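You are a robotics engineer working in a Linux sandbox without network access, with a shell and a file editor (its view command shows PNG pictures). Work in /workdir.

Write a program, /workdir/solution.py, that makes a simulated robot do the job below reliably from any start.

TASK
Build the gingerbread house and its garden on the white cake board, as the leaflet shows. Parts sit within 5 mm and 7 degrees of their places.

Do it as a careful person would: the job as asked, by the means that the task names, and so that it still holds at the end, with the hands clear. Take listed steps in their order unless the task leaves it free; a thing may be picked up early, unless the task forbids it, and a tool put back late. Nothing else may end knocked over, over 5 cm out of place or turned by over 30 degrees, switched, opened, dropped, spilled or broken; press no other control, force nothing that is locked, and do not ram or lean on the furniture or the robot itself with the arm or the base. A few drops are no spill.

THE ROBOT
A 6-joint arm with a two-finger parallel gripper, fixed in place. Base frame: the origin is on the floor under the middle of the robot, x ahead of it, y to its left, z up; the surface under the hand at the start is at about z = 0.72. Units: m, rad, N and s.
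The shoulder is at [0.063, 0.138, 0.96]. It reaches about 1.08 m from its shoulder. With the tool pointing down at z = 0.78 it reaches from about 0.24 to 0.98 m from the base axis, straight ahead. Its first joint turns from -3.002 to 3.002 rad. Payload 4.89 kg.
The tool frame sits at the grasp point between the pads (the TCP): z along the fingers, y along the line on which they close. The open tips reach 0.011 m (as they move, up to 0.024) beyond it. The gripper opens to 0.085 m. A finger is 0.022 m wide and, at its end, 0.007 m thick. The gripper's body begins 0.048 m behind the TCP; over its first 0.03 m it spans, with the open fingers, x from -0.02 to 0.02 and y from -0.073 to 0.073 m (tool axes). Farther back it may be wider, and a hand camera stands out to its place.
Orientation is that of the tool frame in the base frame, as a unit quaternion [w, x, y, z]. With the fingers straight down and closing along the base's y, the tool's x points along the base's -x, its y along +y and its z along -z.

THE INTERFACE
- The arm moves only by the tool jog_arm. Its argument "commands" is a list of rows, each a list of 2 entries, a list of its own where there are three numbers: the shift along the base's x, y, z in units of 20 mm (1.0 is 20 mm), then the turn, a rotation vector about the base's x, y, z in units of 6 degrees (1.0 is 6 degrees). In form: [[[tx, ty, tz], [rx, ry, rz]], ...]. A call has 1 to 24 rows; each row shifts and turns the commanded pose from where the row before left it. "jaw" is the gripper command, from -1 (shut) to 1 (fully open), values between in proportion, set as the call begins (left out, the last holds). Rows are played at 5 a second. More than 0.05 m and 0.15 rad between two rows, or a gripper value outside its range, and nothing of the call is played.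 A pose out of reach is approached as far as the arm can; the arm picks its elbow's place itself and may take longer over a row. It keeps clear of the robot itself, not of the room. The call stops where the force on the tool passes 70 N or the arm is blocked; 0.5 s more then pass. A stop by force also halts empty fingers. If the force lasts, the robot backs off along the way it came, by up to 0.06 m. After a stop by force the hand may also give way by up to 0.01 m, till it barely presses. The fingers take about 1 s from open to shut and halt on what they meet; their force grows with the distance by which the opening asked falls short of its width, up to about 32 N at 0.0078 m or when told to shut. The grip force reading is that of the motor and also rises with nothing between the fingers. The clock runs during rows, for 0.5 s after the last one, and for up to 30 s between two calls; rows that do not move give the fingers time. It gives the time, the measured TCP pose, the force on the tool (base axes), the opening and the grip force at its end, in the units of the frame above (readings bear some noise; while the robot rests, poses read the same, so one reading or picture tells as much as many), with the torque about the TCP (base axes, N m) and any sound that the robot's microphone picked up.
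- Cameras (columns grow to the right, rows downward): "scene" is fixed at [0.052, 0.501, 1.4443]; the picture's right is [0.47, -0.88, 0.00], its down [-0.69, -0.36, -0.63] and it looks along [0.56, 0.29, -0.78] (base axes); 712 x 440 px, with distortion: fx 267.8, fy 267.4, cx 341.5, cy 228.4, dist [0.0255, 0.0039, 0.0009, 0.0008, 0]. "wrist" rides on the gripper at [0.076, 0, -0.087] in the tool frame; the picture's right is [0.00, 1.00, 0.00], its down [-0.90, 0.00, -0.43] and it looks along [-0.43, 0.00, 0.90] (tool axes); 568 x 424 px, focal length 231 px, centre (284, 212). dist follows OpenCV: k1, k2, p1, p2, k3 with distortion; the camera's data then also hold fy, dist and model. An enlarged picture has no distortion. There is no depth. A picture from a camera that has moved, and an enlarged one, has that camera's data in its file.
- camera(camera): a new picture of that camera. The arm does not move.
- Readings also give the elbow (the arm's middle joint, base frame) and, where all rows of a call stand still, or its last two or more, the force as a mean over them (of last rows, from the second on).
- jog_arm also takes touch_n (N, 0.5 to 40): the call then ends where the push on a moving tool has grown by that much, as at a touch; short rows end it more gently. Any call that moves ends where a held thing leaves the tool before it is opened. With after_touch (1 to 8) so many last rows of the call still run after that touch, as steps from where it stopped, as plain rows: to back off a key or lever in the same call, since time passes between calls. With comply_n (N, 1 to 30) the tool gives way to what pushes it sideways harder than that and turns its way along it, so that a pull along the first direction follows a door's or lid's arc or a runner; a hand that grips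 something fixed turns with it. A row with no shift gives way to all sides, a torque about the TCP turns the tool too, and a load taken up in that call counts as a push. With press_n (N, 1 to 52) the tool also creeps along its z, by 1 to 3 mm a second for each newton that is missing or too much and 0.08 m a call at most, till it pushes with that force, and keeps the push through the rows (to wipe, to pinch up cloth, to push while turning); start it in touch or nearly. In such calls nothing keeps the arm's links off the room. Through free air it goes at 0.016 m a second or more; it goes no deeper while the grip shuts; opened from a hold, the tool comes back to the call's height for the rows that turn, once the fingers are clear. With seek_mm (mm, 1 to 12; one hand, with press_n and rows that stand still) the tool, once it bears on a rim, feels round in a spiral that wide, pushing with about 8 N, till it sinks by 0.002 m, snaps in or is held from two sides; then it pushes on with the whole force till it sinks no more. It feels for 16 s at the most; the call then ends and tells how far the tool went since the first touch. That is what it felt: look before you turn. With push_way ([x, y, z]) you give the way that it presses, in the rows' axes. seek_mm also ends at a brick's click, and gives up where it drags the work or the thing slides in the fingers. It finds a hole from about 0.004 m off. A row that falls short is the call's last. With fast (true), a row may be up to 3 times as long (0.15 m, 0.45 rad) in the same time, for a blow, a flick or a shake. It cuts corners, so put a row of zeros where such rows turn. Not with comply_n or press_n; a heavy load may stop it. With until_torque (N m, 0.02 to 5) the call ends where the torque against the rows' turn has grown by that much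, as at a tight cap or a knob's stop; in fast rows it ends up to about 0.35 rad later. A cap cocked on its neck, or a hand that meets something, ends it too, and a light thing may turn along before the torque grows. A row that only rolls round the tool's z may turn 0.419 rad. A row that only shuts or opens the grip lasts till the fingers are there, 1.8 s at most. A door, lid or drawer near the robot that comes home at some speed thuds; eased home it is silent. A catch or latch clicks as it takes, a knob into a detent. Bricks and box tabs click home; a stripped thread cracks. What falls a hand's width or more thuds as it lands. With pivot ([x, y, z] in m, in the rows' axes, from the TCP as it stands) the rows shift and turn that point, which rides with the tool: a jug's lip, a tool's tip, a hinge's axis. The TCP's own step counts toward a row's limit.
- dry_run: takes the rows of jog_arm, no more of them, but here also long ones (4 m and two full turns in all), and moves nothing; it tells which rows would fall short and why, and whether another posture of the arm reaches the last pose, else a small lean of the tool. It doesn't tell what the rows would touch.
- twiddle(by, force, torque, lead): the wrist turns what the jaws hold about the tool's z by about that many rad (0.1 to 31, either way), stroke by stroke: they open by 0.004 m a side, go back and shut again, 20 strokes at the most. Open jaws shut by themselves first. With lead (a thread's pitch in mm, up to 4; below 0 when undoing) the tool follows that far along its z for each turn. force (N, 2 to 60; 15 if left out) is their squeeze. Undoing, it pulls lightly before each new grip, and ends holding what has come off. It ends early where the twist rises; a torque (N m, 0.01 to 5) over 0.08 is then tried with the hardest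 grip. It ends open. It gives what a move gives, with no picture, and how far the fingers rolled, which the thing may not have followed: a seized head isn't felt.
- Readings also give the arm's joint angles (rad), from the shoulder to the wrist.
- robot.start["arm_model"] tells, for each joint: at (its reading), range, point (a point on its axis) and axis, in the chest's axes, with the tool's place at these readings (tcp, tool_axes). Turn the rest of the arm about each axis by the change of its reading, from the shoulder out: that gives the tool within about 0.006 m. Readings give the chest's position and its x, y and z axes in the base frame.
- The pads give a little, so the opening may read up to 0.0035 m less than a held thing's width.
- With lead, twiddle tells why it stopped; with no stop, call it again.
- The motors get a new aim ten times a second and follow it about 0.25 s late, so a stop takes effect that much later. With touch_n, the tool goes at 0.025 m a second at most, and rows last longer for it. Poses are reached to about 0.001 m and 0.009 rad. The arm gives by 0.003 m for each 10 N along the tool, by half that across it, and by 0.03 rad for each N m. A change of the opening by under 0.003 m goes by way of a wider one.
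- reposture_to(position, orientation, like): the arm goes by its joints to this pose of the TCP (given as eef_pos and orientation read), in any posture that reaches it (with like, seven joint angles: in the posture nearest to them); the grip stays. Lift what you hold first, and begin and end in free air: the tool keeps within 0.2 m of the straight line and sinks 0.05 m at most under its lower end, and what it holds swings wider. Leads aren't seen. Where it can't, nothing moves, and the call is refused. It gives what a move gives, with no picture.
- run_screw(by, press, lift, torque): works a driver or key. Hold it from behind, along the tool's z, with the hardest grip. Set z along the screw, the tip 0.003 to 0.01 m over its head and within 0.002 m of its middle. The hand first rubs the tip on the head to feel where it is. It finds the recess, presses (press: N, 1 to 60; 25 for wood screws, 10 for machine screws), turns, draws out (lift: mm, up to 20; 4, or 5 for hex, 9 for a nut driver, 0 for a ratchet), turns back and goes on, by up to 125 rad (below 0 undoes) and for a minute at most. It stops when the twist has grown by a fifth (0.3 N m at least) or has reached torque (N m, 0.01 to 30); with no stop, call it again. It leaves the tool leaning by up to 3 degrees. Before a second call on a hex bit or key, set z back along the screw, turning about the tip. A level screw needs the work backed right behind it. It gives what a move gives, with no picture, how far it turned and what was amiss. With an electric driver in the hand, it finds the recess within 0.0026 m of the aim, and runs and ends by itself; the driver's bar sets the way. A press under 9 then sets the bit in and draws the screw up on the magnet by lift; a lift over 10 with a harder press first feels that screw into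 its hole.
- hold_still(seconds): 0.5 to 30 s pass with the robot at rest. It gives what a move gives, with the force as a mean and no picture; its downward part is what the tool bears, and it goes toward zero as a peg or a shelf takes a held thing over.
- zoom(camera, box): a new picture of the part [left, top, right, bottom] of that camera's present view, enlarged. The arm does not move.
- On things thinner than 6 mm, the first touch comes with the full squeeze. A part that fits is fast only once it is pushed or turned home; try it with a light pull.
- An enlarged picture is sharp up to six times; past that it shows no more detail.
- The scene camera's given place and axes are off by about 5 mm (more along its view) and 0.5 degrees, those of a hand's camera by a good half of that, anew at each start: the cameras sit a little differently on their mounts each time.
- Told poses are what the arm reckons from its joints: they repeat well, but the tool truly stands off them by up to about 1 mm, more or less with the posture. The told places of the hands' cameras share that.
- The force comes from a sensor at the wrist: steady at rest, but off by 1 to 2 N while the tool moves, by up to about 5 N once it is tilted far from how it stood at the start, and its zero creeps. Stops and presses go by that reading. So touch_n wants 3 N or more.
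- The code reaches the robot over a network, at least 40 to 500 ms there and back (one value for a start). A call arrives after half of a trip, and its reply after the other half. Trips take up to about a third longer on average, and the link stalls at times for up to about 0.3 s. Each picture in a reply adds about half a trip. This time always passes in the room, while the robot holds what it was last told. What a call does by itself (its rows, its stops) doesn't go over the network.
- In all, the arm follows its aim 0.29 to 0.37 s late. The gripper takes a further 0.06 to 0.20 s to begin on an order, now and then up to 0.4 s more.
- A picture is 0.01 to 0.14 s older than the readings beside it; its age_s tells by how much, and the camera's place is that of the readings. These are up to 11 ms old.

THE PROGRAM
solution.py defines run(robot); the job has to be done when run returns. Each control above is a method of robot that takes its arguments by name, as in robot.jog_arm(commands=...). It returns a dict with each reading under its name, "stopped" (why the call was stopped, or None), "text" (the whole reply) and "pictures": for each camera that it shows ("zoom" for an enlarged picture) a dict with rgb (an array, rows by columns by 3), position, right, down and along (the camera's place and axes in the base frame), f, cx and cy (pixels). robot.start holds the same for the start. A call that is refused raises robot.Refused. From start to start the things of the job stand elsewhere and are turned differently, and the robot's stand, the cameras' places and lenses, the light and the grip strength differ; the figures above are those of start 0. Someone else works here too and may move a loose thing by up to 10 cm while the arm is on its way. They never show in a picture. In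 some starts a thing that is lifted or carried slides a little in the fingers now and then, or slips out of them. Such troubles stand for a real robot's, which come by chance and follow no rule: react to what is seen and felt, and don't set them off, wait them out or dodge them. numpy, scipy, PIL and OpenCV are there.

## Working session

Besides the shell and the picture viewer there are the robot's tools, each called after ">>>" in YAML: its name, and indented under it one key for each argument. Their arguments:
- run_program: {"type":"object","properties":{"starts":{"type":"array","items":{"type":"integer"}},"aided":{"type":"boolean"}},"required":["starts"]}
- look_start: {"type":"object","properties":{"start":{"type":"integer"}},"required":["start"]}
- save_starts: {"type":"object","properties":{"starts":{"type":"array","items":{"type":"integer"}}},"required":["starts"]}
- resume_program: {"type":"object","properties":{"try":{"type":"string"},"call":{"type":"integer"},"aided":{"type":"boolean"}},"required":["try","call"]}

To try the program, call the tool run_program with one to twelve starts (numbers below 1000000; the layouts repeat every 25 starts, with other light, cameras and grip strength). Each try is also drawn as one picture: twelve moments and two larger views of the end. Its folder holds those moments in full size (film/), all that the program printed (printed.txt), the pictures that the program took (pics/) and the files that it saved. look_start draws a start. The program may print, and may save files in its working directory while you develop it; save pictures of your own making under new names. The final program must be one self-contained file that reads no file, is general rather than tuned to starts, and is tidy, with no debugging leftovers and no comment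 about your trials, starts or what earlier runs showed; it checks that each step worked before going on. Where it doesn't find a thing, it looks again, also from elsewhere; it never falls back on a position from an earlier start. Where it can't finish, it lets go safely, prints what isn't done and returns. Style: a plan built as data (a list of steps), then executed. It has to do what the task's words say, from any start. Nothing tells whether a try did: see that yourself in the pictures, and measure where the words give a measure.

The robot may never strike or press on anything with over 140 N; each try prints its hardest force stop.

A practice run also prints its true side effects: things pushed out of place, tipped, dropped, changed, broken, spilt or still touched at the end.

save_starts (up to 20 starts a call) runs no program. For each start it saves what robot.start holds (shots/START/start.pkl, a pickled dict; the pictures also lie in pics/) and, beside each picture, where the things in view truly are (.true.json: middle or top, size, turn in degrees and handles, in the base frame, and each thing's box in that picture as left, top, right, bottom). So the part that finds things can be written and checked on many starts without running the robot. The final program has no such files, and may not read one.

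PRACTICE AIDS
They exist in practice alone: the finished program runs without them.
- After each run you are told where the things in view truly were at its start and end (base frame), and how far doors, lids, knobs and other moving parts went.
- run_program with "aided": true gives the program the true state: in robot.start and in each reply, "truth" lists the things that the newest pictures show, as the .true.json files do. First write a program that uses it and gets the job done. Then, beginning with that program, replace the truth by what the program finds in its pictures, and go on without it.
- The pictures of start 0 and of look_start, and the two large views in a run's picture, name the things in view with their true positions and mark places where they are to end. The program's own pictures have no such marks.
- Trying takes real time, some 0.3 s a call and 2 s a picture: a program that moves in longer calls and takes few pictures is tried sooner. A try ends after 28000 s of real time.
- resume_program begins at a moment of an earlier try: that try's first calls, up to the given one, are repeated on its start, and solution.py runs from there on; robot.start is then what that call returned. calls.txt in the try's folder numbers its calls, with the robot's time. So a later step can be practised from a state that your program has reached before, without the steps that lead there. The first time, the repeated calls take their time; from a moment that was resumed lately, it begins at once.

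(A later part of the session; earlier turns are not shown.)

```bash
cd /workdir/src; cat c_vision.py d_arm.py
```

```text
# ---------------------------------------------------------------- pictures

# Where each material lies in the plane of log(red / green), log(blue / green), with the cake board at 0, 0.
TINTS = {
    "brown": [(0.27, -0.21), (0.62, -0.21), (1.15, -0.6), (1.0, -1.1), (0.66, -0.93)],
    "green": [(-0.1, -0.22), (-0.5, -0.1), (-1.4, -0.6), (-0.8, -1.4), (0.0, -0.8)],
    "red": [(0.72, 0.04), (2.6, 0.35), (2.6, -0.9), (1.2, -0.5), (0.72, -0.22)],
    "pink": [(0.56, 0.07), (1.6, 0.22), (1.6, 0.9), (0.5, 0.33)],
    "purple": [(0.05, 0.3), (0.38, 0.28), (1.3, 1.0), (0.5, 1.7)],
    "orange": [(0.45, -0.8), (0.68, -0.72), (1.3, -1.1), (1.3, -2.6), (0.55, -2.6)],
    "yellow": [(0.0, -0.7), (0.3, -0.75), (0.44, -0.95), (0.54, -2.6), (0.0, -2.6)],
    "mat": [(0.12, 0.14), (0.12, -0.05), (0.35, -0.19), (0.55, -0.15), (0.52, 0.2)],
}
TINT_STEP, TINT_CELLS = 0.01, 600
COVERED, ALIKE = 1, 2       # bits of a mask: something is in front; something of the same colour is behind


def tint_table(polygon):
    """How far inside the polygon each tint lies; below 0 outside."""
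    inside = np.zeros((TINT_CELLS, TINT_CELLS), np.uint8)
    cv2.fillPoly(inside, [np.round(np.array(polygon) / TINT_STEP + TINT_CELLS / 2).astype(np.int32)], 1)
    depth = cv2.distanceTransform(inside, cv2.DIST_L2, 3) - cv2.distanceTransform(1 - inside, cv2.DIST_L2, 3)
    return depth * TINT_STEP


TINT_TABLES = {name: tint_table(polygon) for name, polygon in TINTS.items()}


def tint_of(rgb):
    logs = np.log(np.maximum(rgb, 0) + 3)
    return logs[..., [0, 2]] - logs[..., 1:2]


def softly(values, width):
    return 0.5 + 0.5 * np.tanh(values / width)


class Lens:
    """What has been learnt about the hand camera: its told mount on the tool, its true seat on that, its white."""

    def __init__(self):
        self.mount, self.seat, self.sightings = CAMERA, np.eye(4), 0
        self.white = np.array([-0.1, 0.1])

    def note_mount(self, mount):
        self.sightings += 1
        self.mount = nudged(self.mount, offset(self.mount, mount) / self.sightings)

    def kinship(self, rgb, colour):
        """How far inside a material's range of tints each colour lies."""
        cells = np.clip((tint_of(rgb) - self.white) / TINT_STEP + TINT_CELLS / 2 + 0.5, 0, TINT_CELLS - 1).astype(int)
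        return TINT_TABLES[colour][cells[..., 1], cells[..., 0]]


class View:
    """One picture of the hand camera."""

    def __init__(self, picture, lens, opening):
        self.lens, self.f, self.centre = lens, picture["f"], np.array([picture["cx"], picture["cy"]])
        axes = np.column_stack([picture[name] for name in ("right", "down", "along")])
        self.told = frame(Rotation.from_matrix(axes).as_matrix(), picture["position"])
        self.rgb = picture["rgb"].astype(np.float32)
        self.size = np.array(self.rgb.shape[1::-1])
        self.hand = self.hand_mask(opening)

    @property
    def pose(self):
        return self.told @ self.lens.seat

    @property
    def tool(self):
        return self.told @ inverse(self.lens.mount)

    def pixels(self, seen):
        return self.centre + self.f * seen[..., :2] / np.maximum(seen[..., 2:], 5 * MM)

    def project(self, points):
        return self.pixels(carry(inverse(self.pose), points))

    def scale(self, point):
        """Pixels to the metre at that point."""
        return self.f / max(carry(inverse(self.pose), point)[2], 0.02)

    def rays(self, pixels):
        return np.concatenate([(pixels - self.centre) / self.f, np.ones(np.shape(pixels)[:-1] + (1,))], -1) @ self.pose[:3, :3].T

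    def on_plane(self, pixels, z):
        rays, eye = self.rays(pixels), self.pose[:3, 3]
        return eye + rays * (z - eye[2]) / np.minimum(rays[..., 2:], -0.02)

    def blank(self):
        return np.zeros(self.rgb.shape[:2], np.uint8)

    def hand_mask(self, opening):
        mask = self.blank()
        balls = gripper_balls(opening)
        seen = carry(inverse(self.lens.mount @ self.lens.seat), balls[:, :3])
        angles = np.arange(8) * np.pi / 4
        for middle, radius in zip(seen, balls[:, 3] * 1.15 + 0.7 * MM):
            if middle[2] > radius + 10 * MM:
                side = unit(np.cross(middle, [0, 1, 0]))
                ring = np.outer(np.cos(angles), side) + np.outer(np.sin(angles), unit(np.cross(middle, side)))
                cv2.fillConvexPoly(mask, np.clip(self.pixels(middle + radius * ring), -4000, 4000).astype(np.int32), 1)
        return mask

    def read(self, image, pixels, outside=0):
        """The image's values at a grid of pixel places."""
        places = (pixels - 0.5).astype(np.float32)
        return cv2.remap(image, places[..., 0], places[..., 1], cv2.INTER_LINEAR, borderValue=outside)

    def at(self, mask, pixels, outside=1):
        inside = ((pixels >= 0) & (pixels < self.size)).all(-1)
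        cells = np.clip(pixels, 0, self.size - 1).astype(int)
        return np.where(inside, mask[cells[..., 1], cells[..., 0]], outside)

    def holds(self, point):
        return carry(inverse(self.pose), point)[2] > 0.03 and self.at(self.blank(), self.project(point)) == 0

    def shows(self, colour, scale):
        """How surely each pixel has that colour, bridging lines of icing. Pale, white and dark are matters of degree."""
        smooth = cv2.GaussianBlur(self.rgb, (0, 0), max(0.7, 0.4 * MM * scale))
        if colour == "pale":
            return np.clip(1 + (tint_of(smooth)[..., 1] - self.lens.white[1]) / 0.8, 0, 1).astype(np.float32)
        if colour == "white":
            light = np.log(smooth[..., 1] + smooth[..., 2] + 10)
            return 0.5 + 0.6 * (light - np.median(light[self.hand == 0]))
        bridge = np.ones((2 * int((7 if colour == "dark" else 2.5) * MM * scale) + 3,) * 2, np.uint8)
        if colour == "dark":
            light = np.log(smooth.mean(2) + 5)
            return np.clip(cv2.morphologyEx(light, cv2.MORPH_BLACKHAT, bridge) / 0.5, 0, 1)
        likeness = softly(self.lens.kinship(smooth, colour), 0.055).astype(np.float32)
        if colour == "brown":
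            likeness *= np.clip((tint_of(smooth)[..., 0] - self.lens.white[0]) / 0.55, 0, 1.1) ** 1.5
        return cv2.morphologyEx(likeness, cv2.MORPH_CLOSE, bridge) if colour in ("brown", "green") else likeness

    def silhouette(self, solids, pose, mask=None):
        mask = self.blank() if mask is None else mask
        local = inverse(self.pose) @ pose
        for solid in solids:
            seen = carry(local, solid.points)
            if seen[:, 2].min() > 10 * MM:
                solid.paint(mask, self.pixels(seen), inverse(local)[:3, 3])
        return mask


# ---------------------------------------------------------------- fitting shapes to pictures

@dataclass
class Marks:
    """Points of a shape's outline, and where a picture has that outline."""
    view: View
    points: np.ndarray
    normals: np.ndarray
    found: np.ndarray
    weights: np.ndarray

    def errors(self, pose):
        return ((self.view.project(carry(pose, self.points)) - self.found) * self.normals).sum(1)


def spread(view, pose, starts, ends, gap=5.0):
    """Points along edges, a few pixels apart, with their pixels and the edges' normals in the picture."""
    run = view.project(carry(pose, ends)) - view.project(carry(pose, starts))
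    length = np.minimum(np.linalg.norm(run, axis=1), 2000)
    counts = np.where(length > 0.7, np.maximum(length // gap, 1), 0).astype(int)
    edge = np.repeat(np.arange(len(counts)), counts)
    share = (np.arange(len(edge)) - (np.cumsum(counts) - counts)[edge] + 0.5) / counts[edge]
    points = starts[edge] + share[:, None] * (ends - starts)[edge]
    return points, view.project(carry(pose, points)), unit(run[edge][:, ::-1] * [-1, 1])


def find_edges(view, points, pixels, normals, reach, judge):
    """Along each normal, the sharpest step that judge(inside, outside) takes for the one sought."""
    if not len(points):
        return Marks(view, points, normals, pixels, np.zeros(0))
    side = 5
    steps = 0.5 * np.arange(-int(2 * reach) - 2 * side, int(2 * reach) + 2 * side + 1)
    places = pixels[:, None] + normals[:, None] * steps[None, :, None]
    across = normals[:, None, ::-1] * [-1, 1]
    profile = sum(view.read(view.rgb, places + k * across) for k in (-1.0, 0.0, 1.0)) / 3
    smooth = gaussian_filter1d(profile, 1.6, axis=1)
    trust = judge(smooth[:, :-2 * side], smooth[:, 2 * side:])
    slope = np.linalg.norm(gaussian_filter1d(profile, 1.6, axis=1, order=1), axis=2)[:, side:-side]
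    steps = steps[side:-side]
    peaks = (slope >= np.roll(slope, 1, 1)) & (slope > np.roll(slope, -1, 1)) & (abs(steps) <= reach)
    contrast = slope / (smooth[:, side:-side].mean(2) + 10)
    score = peaks * trust * np.sqrt(contrast) * (1 - 0.5 * (steps / (reach + side)) ** 2)
    row, best = np.arange(len(points)), np.clip(score.argmax(1), 1, len(steps) - 2)
    before, top, after = slope[row, best - 1], slope[row, best], slope[row, best + 1]
    place = steps[best] + 0.25 * np.clip((before - after) / np.minimum(before - 2 * top + after, -1e-6), -1, 1)
    weights = (score[row, best] > 0) * trust[row, best] * np.clip(contrast[row, best] / 0.015, 0, 1)
    return Marks(view, points, normals, pixels + normals * place[:, None], weights * (weights > 0.15))


def colour_judge(lens, colour):
    """A measure of whether an edge has that colour inside and another outside."""
    def judge(inside, outside):
        if colour == "white":
            greyer = np.linalg.norm(tint_of(outside) - lens.white, axis=-1) - np.linalg.norm(tint_of(inside) - lens.white, axis=-1)
            return np.maximum(np.clip(greyer / 0.12, 0, 1), darker_inside(outside, inside))
        within, without = lens.kinship(inside, colour), lens.kinship(outside, colour)
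        apart = (np.minimum(within, 0.07) - without) / 0.1
        if colour == "brown":
            apart = np.maximum(apart, (tint_of(inside) - tint_of(outside))[..., 0] / 0.15 - 0.3)
        return np.clip(apart, 0, 1) * softly(within + 0.08, 0.04)
    return judge


def darker_inside(inside, outside):
    return np.clip((np.log((outside.mean(-1) + 5) / (inside.mean(-1) + 5)) - 0.03) / 0.1, 0, 1)


def any_step(inside, outside):
    tinted = np.clip(np.linalg.norm(tint_of(inside) - tint_of(outside), axis=-1) / 0.15 - 0.2, 0, 1)
    return np.maximum(tinted, np.maximum(darker_inside(inside, outside), darker_inside(outside, inside)))


def nearer(trimming, body, eye):
    """Whether an eye is on the trimming's side of the body."""
    return (eye - trimming.points.mean(0))[2] * (trimming.points.mean(0) - body.points.mean(0))[2] > 0


def unhidden(view, hidden, pixels, normals):
    margin = ((pixels > 4) & (pixels < view.size - 4)).all(1)
    return margin & ~np.any([view.at(hidden, pixels + k * normals) for k in (-3, 0, 3)], 0)


def outline_marks(view, solids, pose, reach, hidden, floor=-np.inf):
    """Marks on the outlines of solids (a body and its trimmings), but for what is hidden or lower than floor."""
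    eye, marks = carry(inverse(pose), view.pose[:3, 3]), []
    whole, trimmings = view.silhouette(solids, pose), view.silhouette(solids[1:], pose)
    for solid in (solid for solid in solids if solid.colour):
        points, pixels, normals = spread(view, pose, *solid.rim(eye))
        keep, judge = carry(pose, points)[:, 2] > floor, colour_judge(view.lens, solid.colour)
        free = view.at(whole, pixels + 2 * normals) == 0
        if solid is solids[0]:
            keep &= unhidden(view, hidden, pixels, normals) & free & (view.at(trimmings, pixels - 2 * normals) == 0)
        else:
            keep &= unhidden(view, hidden & COVERED, pixels, normals) & (free | nearer(solid, solids[0], eye))
            judge = any_step if solid.colour == "white" else judge
        marks.append(find_edges(view, points[keep], pixels[keep], normals[keep], reach, judge))
    return marks


def board_marks(view, pose, reach, hidden):
    """Marks on the rims of the cake board's slots, holes and wells."""
    rims = [np.c_[rim, np.zeros(len(rim))] * MM for rim in SLOTS + HOLES + WELLS]
    points, pixels, normals = spread(view, pose, np.vstack(rims), np.vstack([np.roll(rim, -1, 0) for rim in rims]))
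    keep = unhidden(view, hidden, pixels, normals)
    return [find_edges(view, points[keep], pixels[keep], normals[keep], reach, darker_inside)]


@dataclass
class Fit:
    pose: np.ndarray
    sought: int         # outline points that should show
    count: int          # those found in place
    fill: float = 0.0   # how much of the body shows in the right colour

    @property
    def share(self):
        return self.count / max(self.sought, 1)

    @property
    def merit(self):
        return self.share * self.fill * self.count / (self.count + 4)

    def good(self, share=0.5, count=15):
        return self.share >= share and self.count >= count


def fit(pose, views, marker, slack, reaches, about):
    """Moves a pose till the marks of marker(view, pose, reach in pixels) lie on its outline.

    slack says how far it is likely to be off, in shifts and turns in the axes of about; reaches (m) narrow the search.
    """
    start, step, weight = pose, np.zeros(6), 1 / np.asarray(slack, float) ** 2
    axes, marks = about[:3, :3], []
    scales = {view: view.scale(about[:3, 3]) for view in views}
    for reach in reaches:
        marks = [m for view in views for m in marker(view, pose, float(np.clip(reach * scales[view], 2, 45)))]
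        for _ in range(4):
            normal, pull = np.diag(weight), -weight * step
            for m in marks:
                camera, world = m.view.pose, carry(pose, m.points)
                seen = carry(inverse(camera), world)
                slope = np.c_[m.normals, -(m.normals * seen[:, :2]).sum(1) / seen[:, 2]] * m.view.f / seen[:, 2:]
                slope = slope @ camera[:3, :3].T
                rows = np.c_[slope @ axes, np.cross(world - carry(about, step[:3]), slope) @ axes]
                errors, width = m.errors(pose), max(0.7, reach * scales[m.view] / 3)
                trust = m.weights / (1 + (errors / width) ** 2) ** 2 / (4 + width ** 2)
                normal = normal + rows.T @ (rows * trust[:, None])
                pull = pull - rows.T @ (errors * trust)
            step = step + np.linalg.solve(normal, pull)
            pose = nudged(about, step) @ inverse(about) @ start
    close = [(m.weights > 0) & (abs(m.errors(pose)) < max(1.2, 0.45 * MM * scales[m.view])) for m in marks]
    close = np.concatenate(close + [np.zeros(0, bool)])
    return Fit(pose, len(close), int(close.sum()))


def slack_of(shifts, turns):
    """Six slacks from millimetres and degrees."""
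    return np.r_[np.broadcast_to(shifts, 3) * MM, np.broadcast_to(turns, 3) * DEG]


def fit_shape(shape, pose, views, slack, reaches, hidden=None, floor=-np.inf, about=None):
    def marker(view, trial, reach):
        return outline_marks(view, shape.solids, trial, reach, hidden[view] if hidden else view.hand, floor)
    about = frame(origin=carry(pose, shape.middle)) if about is None else about
    return fit(pose, views, marker, slack, np.array(reaches) * MM, about)


def fit_board(pose, views, slack, reaches, hidden=None):
    def marker(view, trial, reach):
        return board_marks(view, trial, reach, hidden[view] if hidden else view.hand)
    return fit(pose, views, marker, slack, np.array(reaches) * MM, pose)


# ---------------------------------------------------------------- moving

def step_between(start, end):
    """The shift and the turn from one pose to another, in the base's axes."""
    return np.r_[end[:3, 3] - start[:3, 3], Rotation.from_matrix(end[:3, :3] @ start[:3, :3].T).as_rotvec()]


def stepped(pose, step):
    return frame(turn(*step[3:])[:3, :3] @ pose[:3, :3], pose[:3, 3] + step[:3])


def line(start, end, stride=0.04, twist=0.12):
    """Poses on the straight way, the start left out."""
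    step = step_between(start, end)
    count = int(max(np.linalg.norm(step[:3]) / stride, np.linalg.norm(step[3:]) / twist) * 0.999) + 1
    return [stepped(start, step * k / count) for k in range(1, count + 1)]


def sweep(start, end, stride=0.04, twist=0.12):
    """Poses on the way that turns all joints evenly, the start left out."""
    first, last = joints_for(start), joints_for(end)
    if first is None or last is None:
        return line(start, end, stride, twist)
    count = len(line(start, end, stride, twist))
    while True:
        poses = [skeleton(joints)[0] for joints in np.linspace(first, last, count + 1)]
        steps = np.array([step_between(a, b) for a, b in zip(poses, poses[1:])])
        over = max(np.linalg.norm(steps[:, :3], axis=1).max() / stride, np.linalg.norm(steps[:, 3:], axis=1).max() / twist)
        if over <= 1:
            return poses[1:]
        count = int(count * over) + 1


class Arm:
    """The robot, with the pose that it was last told to take (aim) and its last readings."""

    def __init__(self, robot):
        self.robot, self.lens = robot, Lens()
        self.note(robot.start)
        self.aim = self.pose

    def note(self, reply):
        w, x, y, z = reply["orientation"]
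        self.pose = frame(Rotation.from_quat([x, y, z, w]).as_matrix(), reply["eef_pos"])
        self.opening, self.squeeze, self.reply = reply["opening"], reply["finger_force"], reply
        self.force, self.stopped = np.array(reply.get("mean force", reply["contact_force"])), reply["stopped"]
        self.crash = "crash" in reply["text"]

    def follow(self, poses, **options):
        """Goes through the poses; returns why it stopped short, or None."""
        for first in range(0, len(poses), 24):
            way = [self.aim] + poses[first:first + 24]
            steps = [step_between(a, b) for a, b in zip(way, way[1:])]
            rows = [[(step[:3] / 0.02).tolist(), (step[3:] / (6 * DEG)).tolist()] for step in steps]
            self.note(self.robot.jog_arm(commands=rows, **options))
            if self.stopped:
                self.aim = self.nearest_on(way) if "row's line" in self.stopped else self.pose
                return self.stopped
            self.aim = way[-1]
        return None

    def nearest_on(self, way):
        poses = [pose for a, b in zip(way, way[1:]) for pose in [a] + line(a, b, 0.1 * MM)]
        return min(poses, key=lambda pose: np.linalg.norm(pose[:3, 3] - self.pose[:3, 3]))

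    def go(self, pose, stride=0.04, twist=0.12, **options):
        return self.follow(line(self.aim, pose, stride, twist), **options)

    def trim(self):
        """At rest in free air: takes up a part of what lies between the aim and the measured pose."""
        self.aim = stepped(self.aim, 0.3 * step_between(self.aim, self.pose))

    def grip(self, opening):
        self.follow([self.aim], jaw=jaw_for(opening))

    def ready(self, opening):
        """Opens the empty fingers from fully shut: only then do they go on to an asked opening without scatter."""
        self.grip(0)
        self.grip(opening)

    def picture(self, points=None, margin=1.15):
        """A picture, enlarged so that it just holds those points."""
        if points is None:
            picture = self.robot.camera(camera="wrist")["pictures"]["wrist"]
        else:
            seen = carry(inverse(self.pose @ self.lens.mount @ self.lens.seat), points)
            pixels = np.clip(WIDE_SIZE / 2 + WIDE_FOCAL * seen[:, :2] / np.maximum(seen[:, 2:], 0.01), 0, WIDE_SIZE)
            half = WIDE_SIZE / 2 * np.clip((np.ptp(pixels, axis=0) / WIDE_SIZE).max() * margin, 1 / 6, 0.999)
            middle = np.clip((pixels.min(0) + pixels.max(0)) / 2, half + 0.01, WIDE_SIZE - half - 0.01)
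            picture = self.robot.zoom(camera="wrist", box=np.r_[middle - half, middle + half].tolist())["pictures"]["zoom"]
        view = View(picture, self.lens, self.opening)
        self.lens.note_mount(inverse(self.pose) @ view.told)
        self.pose = view.tool
        return view


def jaw_for(opening):
    return float(np.clip(2 * opening / FULL_OPENING - 1, -1, 1))


def looking(target, distance, bearing, dip):
    """The tool's pose at which the camera looks at a point, along that bearing and so far below the horizon."""
    along = np.cos(dip) * level(bearing) - np.sin(dip) * UP
    right = level(bearing + np.pi / 2)
    return frame(np.column_stack([right, np.cross(along, right), along]), target - distance * along) @ inverse(CAMERA)
```

```bash
cd /workdir/src; cat e_scene.py
```

```text
# ---------------------------------------------------------------- what stands on the table

TABLE_TOP = 0.72


@dataclass(eq=False)
class Thing:
    shape: Shape
    pose: np.ndarray
    state: str = "loose"    # or "placed", "broken"

    @property
    def middle(self):
        return carry(self.pose, self.shape.body)

    @property
    def corners(self):
        return carry(self.pose, self.shape.corners)

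    @property
    def upright(self):
        return self.pose[2, 2] > 0.9

    @property
    def standing(self):
        """Whether it is a biscuit on its edge."""
        return self.shape.flat and self.upright

    def gaps_to(self, other):
        return cKDTree(carry(other.pose, other.shape.cloud)).query(carry(self.pose, self.shape.sketch))[0]

    def squared(self):
        """The same thing; a round one that lies is spun so that its y is level."""
        if self.shape.round and not self.upright:
            self.pose = self.pose @ turn(0, 0, heading(self.pose[2, :2]))
        return self


def slab_gaps(thing, points):
    """How far points are from the box round a thing's first solid."""
    corners = thing.shape.solids[0].points
    beyond = abs(carry(inverse(thing.pose), points) - thing.shape.body) - np.ptp(corners, axis=0) / 2
    return np.linalg.norm(np.maximum(beyond, 0), axis=-1) + np.minimum(beyond.max(-1), 0)


class Scene:
    """The table's height, the wall at its end, the boards and the leaflet (furniture), and the parts.

    Things that have not been found yet may stand up to clutter above the table.
    """

    def __init__(self):
        self.top, self.clutter, self.wall, self.furniture, self.parts = TABLE_TOP, LEAFLET.high, None, {}, []

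    @property
    def board(self):
        return self.furniture[BOARD].pose

    @property
    def table(self):
        """A pose on the table under the cake board, with x along the row of boards and y away from the robot."""
        ahead = heading(self.board[:3, 3] - AXIS)
        if MAT in self.furniture:
            ahead += wrapped(4 * (heading(self.furniture[MAT].pose[:3, 1]) - ahead)) / 4
        return shift(*self.board[:2, 3], self.top) @ turn(0, 0, ahead - np.pi / 2)

    def missing(self, shape):
        return KIT[shape] - sum(part.shape is shape for part in self.parts)

    def loose(self, shape):
        return [part for part in self.parts if part.shape is shape and part.state == "loose"]

    def admits(self, thing):
        """Whether such a part is missing, and no other is known to be where it is."""
        return self.missing(thing.shape) and all((thing.gaps_to(part) < 4 * MM).mean() < 0.25 for part in self.parts)

    def move_board(self, pose):
        for part in self.parts:
            if part.state == "placed":
                part.pose = pose @ inverse(self.board) @ part.pose
        self.furniture[BOARD] = Thing(BOARD, pose)

    def ground(self, points):
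        """The height above the table of the surface under each point."""
        heights = np.zeros(np.shape(points)[:-1])
        for shape, thing in self.furniture.items():
            if shape is not LEAFLET:
                size = np.ptp(shape.solids[0].points, axis=0)
                over = (abs(carry(inverse(thing.pose), points)[..., :2]) < size[:2] / 2).all(-1)
                heights = np.where(over, size[2], heights)
        return heights

    def hidden(self, view, but=None):
        """A mask of what the hand, the leaflet and the known parts cover; for one part, of what may mask it."""
        front, alike, margin = view.blank(), view.blank(), np.ones((5, 5), np.uint8)
        for thing in (thing for thing in self.parts if thing is not but):
            outline = view.silhouette(thing.shape.solids, thing.pose)
            front |= outline & in_front(view, thing, but) if but and outline.any() else outline
            if but and thing.shape.colour == but.shape.colour:
                alike |= outline
        mask = cv2.dilate(front, margin) * COVERED | cv2.dilate(alike, margin) * ALIKE | view.hand
        leaflet = self.furniture.get(LEAFLET)
        if leaflet and not (but and carry(inverse(leaflet.pose), but.middle)[1] < 0):
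            mask |= view.silhouette(LEAFLET.solids, leaflet.pose)
        return mask


def in_front(view, thing, other):
    """A mask that holds the pixels at which a thing is nearer to the camera than another."""
    own, others = (carry(inverse(view.pose) @ each.pose, each.shape.cloud) for each in (thing, other))
    pixels, mask = view.pixels(own), view.blank()
    beside = cKDTree(view.pixels(others)).query(pixels, 8)[1]
    radius = int(2.5 * MM * view.scale(thing.middle)) + 1
    for pixel in np.clip(pixels[own[:, 2] < others[beside, 2].min(1) + 2 * MM], -4000, 4000).astype(int):
        cv2.circle(mask, tuple(pixel), radius, 1, -1)
    return mask


class Obstacles:
    """Measures how much room the robot has among the things of a scene."""

    def __init__(self, scene, but=None):
        self.scene = scene
        clouds = [carry(part.pose, part.shape.cloud) for part in scene.parts if part is not but]
        clouds += [carry(thing.pose, cloud) for thing in scene.furniture.values() for cloud in thing.shape.clouds[1:]]
        self.tree = cKDTree(np.vstack(clouds + [np.zeros((1, 3))]))

    def gaps(self, points, limit=0.1):
        gaps = self.tree.query(points, distance_upper_bound=limit)[0]
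        gaps = np.minimum(gaps, points[:, 2] - self.scene.top)
        for thing in self.scene.furniture.values():
            gaps = np.minimum(gaps, slab_gaps(thing, points) - (8 * MM if thing.shape is LEAFLET else 0))
        if self.scene.wall is not None:
            gaps = np.minimum(gaps, -carry(inverse(self.scene.wall), points)[:, 0] - 5 * MM)
        return gaps

    def masked(self, thing, eye):
        """How much of a thing other things hide from an eye, from 0 to 1."""
        points = carry(thing.pose, thing.shape.sketch[:24])
        points = points[self.gaps(points, 0.01) > 3 * MM]
        rays = points[:, None] + unit(eye - points)[:, None] * np.arange(0.005, 0.15, 0.004)[:, None]
        return (self.gaps(rays.reshape(-1, 3), 0.01) < 2.5 * MM).reshape(rays.shape[:2]).any(1).sum() / max(len(points), 1)

    def room(self, tool, opening, load=None, floor=0.0):
        """The least gap round the robot at a pose, with a load (points in the tool's frame); -1 out of reach.

        All that is lower than floor above the table counts as taken.
        """
        joints = joints_for(tool)
        if joints is None:
            return -1.0
        hand, chain = hand_balls(round(opening, 3)), skeleton(joints)[1]
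        if load is not None:
            hand = np.vstack([hand, np.c_[load, np.zeros(len(load))]])
        centres, small = carry(tool, hand[:, :3]), hand[:, 3] < 15 * MM
        forearm = np.linspace(chain[1], chain[2], 9)
        links = np.vstack([forearm, np.linspace(chain[2], chain[3], 4), np.linspace(chain[3], chain[4], 3)])
        itself = np.linalg.norm(centres[~small, None] - forearm, axis=2).min(1) - hand[~small, 3] - 0.045
        column = np.linalg.norm(np.vstack([centres, chain[3:]])[:, :2] - AXIS[:2], axis=1) - 0.2
        return min((self.gaps(centres[small], 0.04) - hand[small, 3]).min(), itself.min(), column.min(),
                   (self.gaps(centres[~small]) - hand[~small, 3]).min(), self.gaps(links).min() - 0.06,
                   (centres[:, 2] - hand[:, 3]).min() - self.scene.top - max(floor, self.scene.clutter))

    def clear(self, poses, opening, load=None, margin=0.0, floor=0.0):
        return all(self.room(pose, opening, load, floor) > margin for pose in poses[::5] + poses)

    def lift_to_clear(self, shape, pose):
        """How far a part has to be raised from a pose to stand free of everything."""
        points = carry(pose, shape.cloud)
        lifts = np.arange(0.15, -MM, -MM)
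        return next((lift for lift in lifts if self.gaps(points + lift * UP, 0.01).min() < 1.5 * MM), 0.0)

    def route(self, start, end, opening, load=None):
        """Poses that lead from start to end well clear of everything, over the top if need be; or None."""
        low = min(self.room(start, opening, load), self.room(end, opening, load), 0.014) - 2 * MM
        near = np.linalg.norm(step_between(start, end) / slack_of(130, 40)) < 1
        if near and low > 4 * MM and self.clear(line(start, end, 0.01), opening, load, low):
            return line(start, end, 0.025)
        for height in np.arange(0.12, 0.42, 0.03):
            up, over = (raised(pose, self.scene.top + height) for pose in (start, end))
            if (self.clear(sweep(up, over, 0.015, 0.08), opening, load, 0.012, 0.07)
                    and self.clear(line(start, up, 0.01) + line(over, end, 0.01), opening, load, min(low, 4 * MM))):
                return ((line(start, up, 0.025) if up is not start else []) + sweep(up, over)
                        + (line(over, end, 0.025) if over is not end else []))
        return None


def raised(pose, height):
    """The pose lifted to a height, and drawn in as far as the arm's reach then demands."""
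    if pose[2, 3] >= height:
        return pose
    inward = -level(heading(pose[:3, 3] - AXIS))
    options = [moved(pose, (height - pose[2, 3]) * UP + 0.02 * k * inward) for k in range(12)]
    return next((option for option in options if joints_for(option) is not None), options[0])
```

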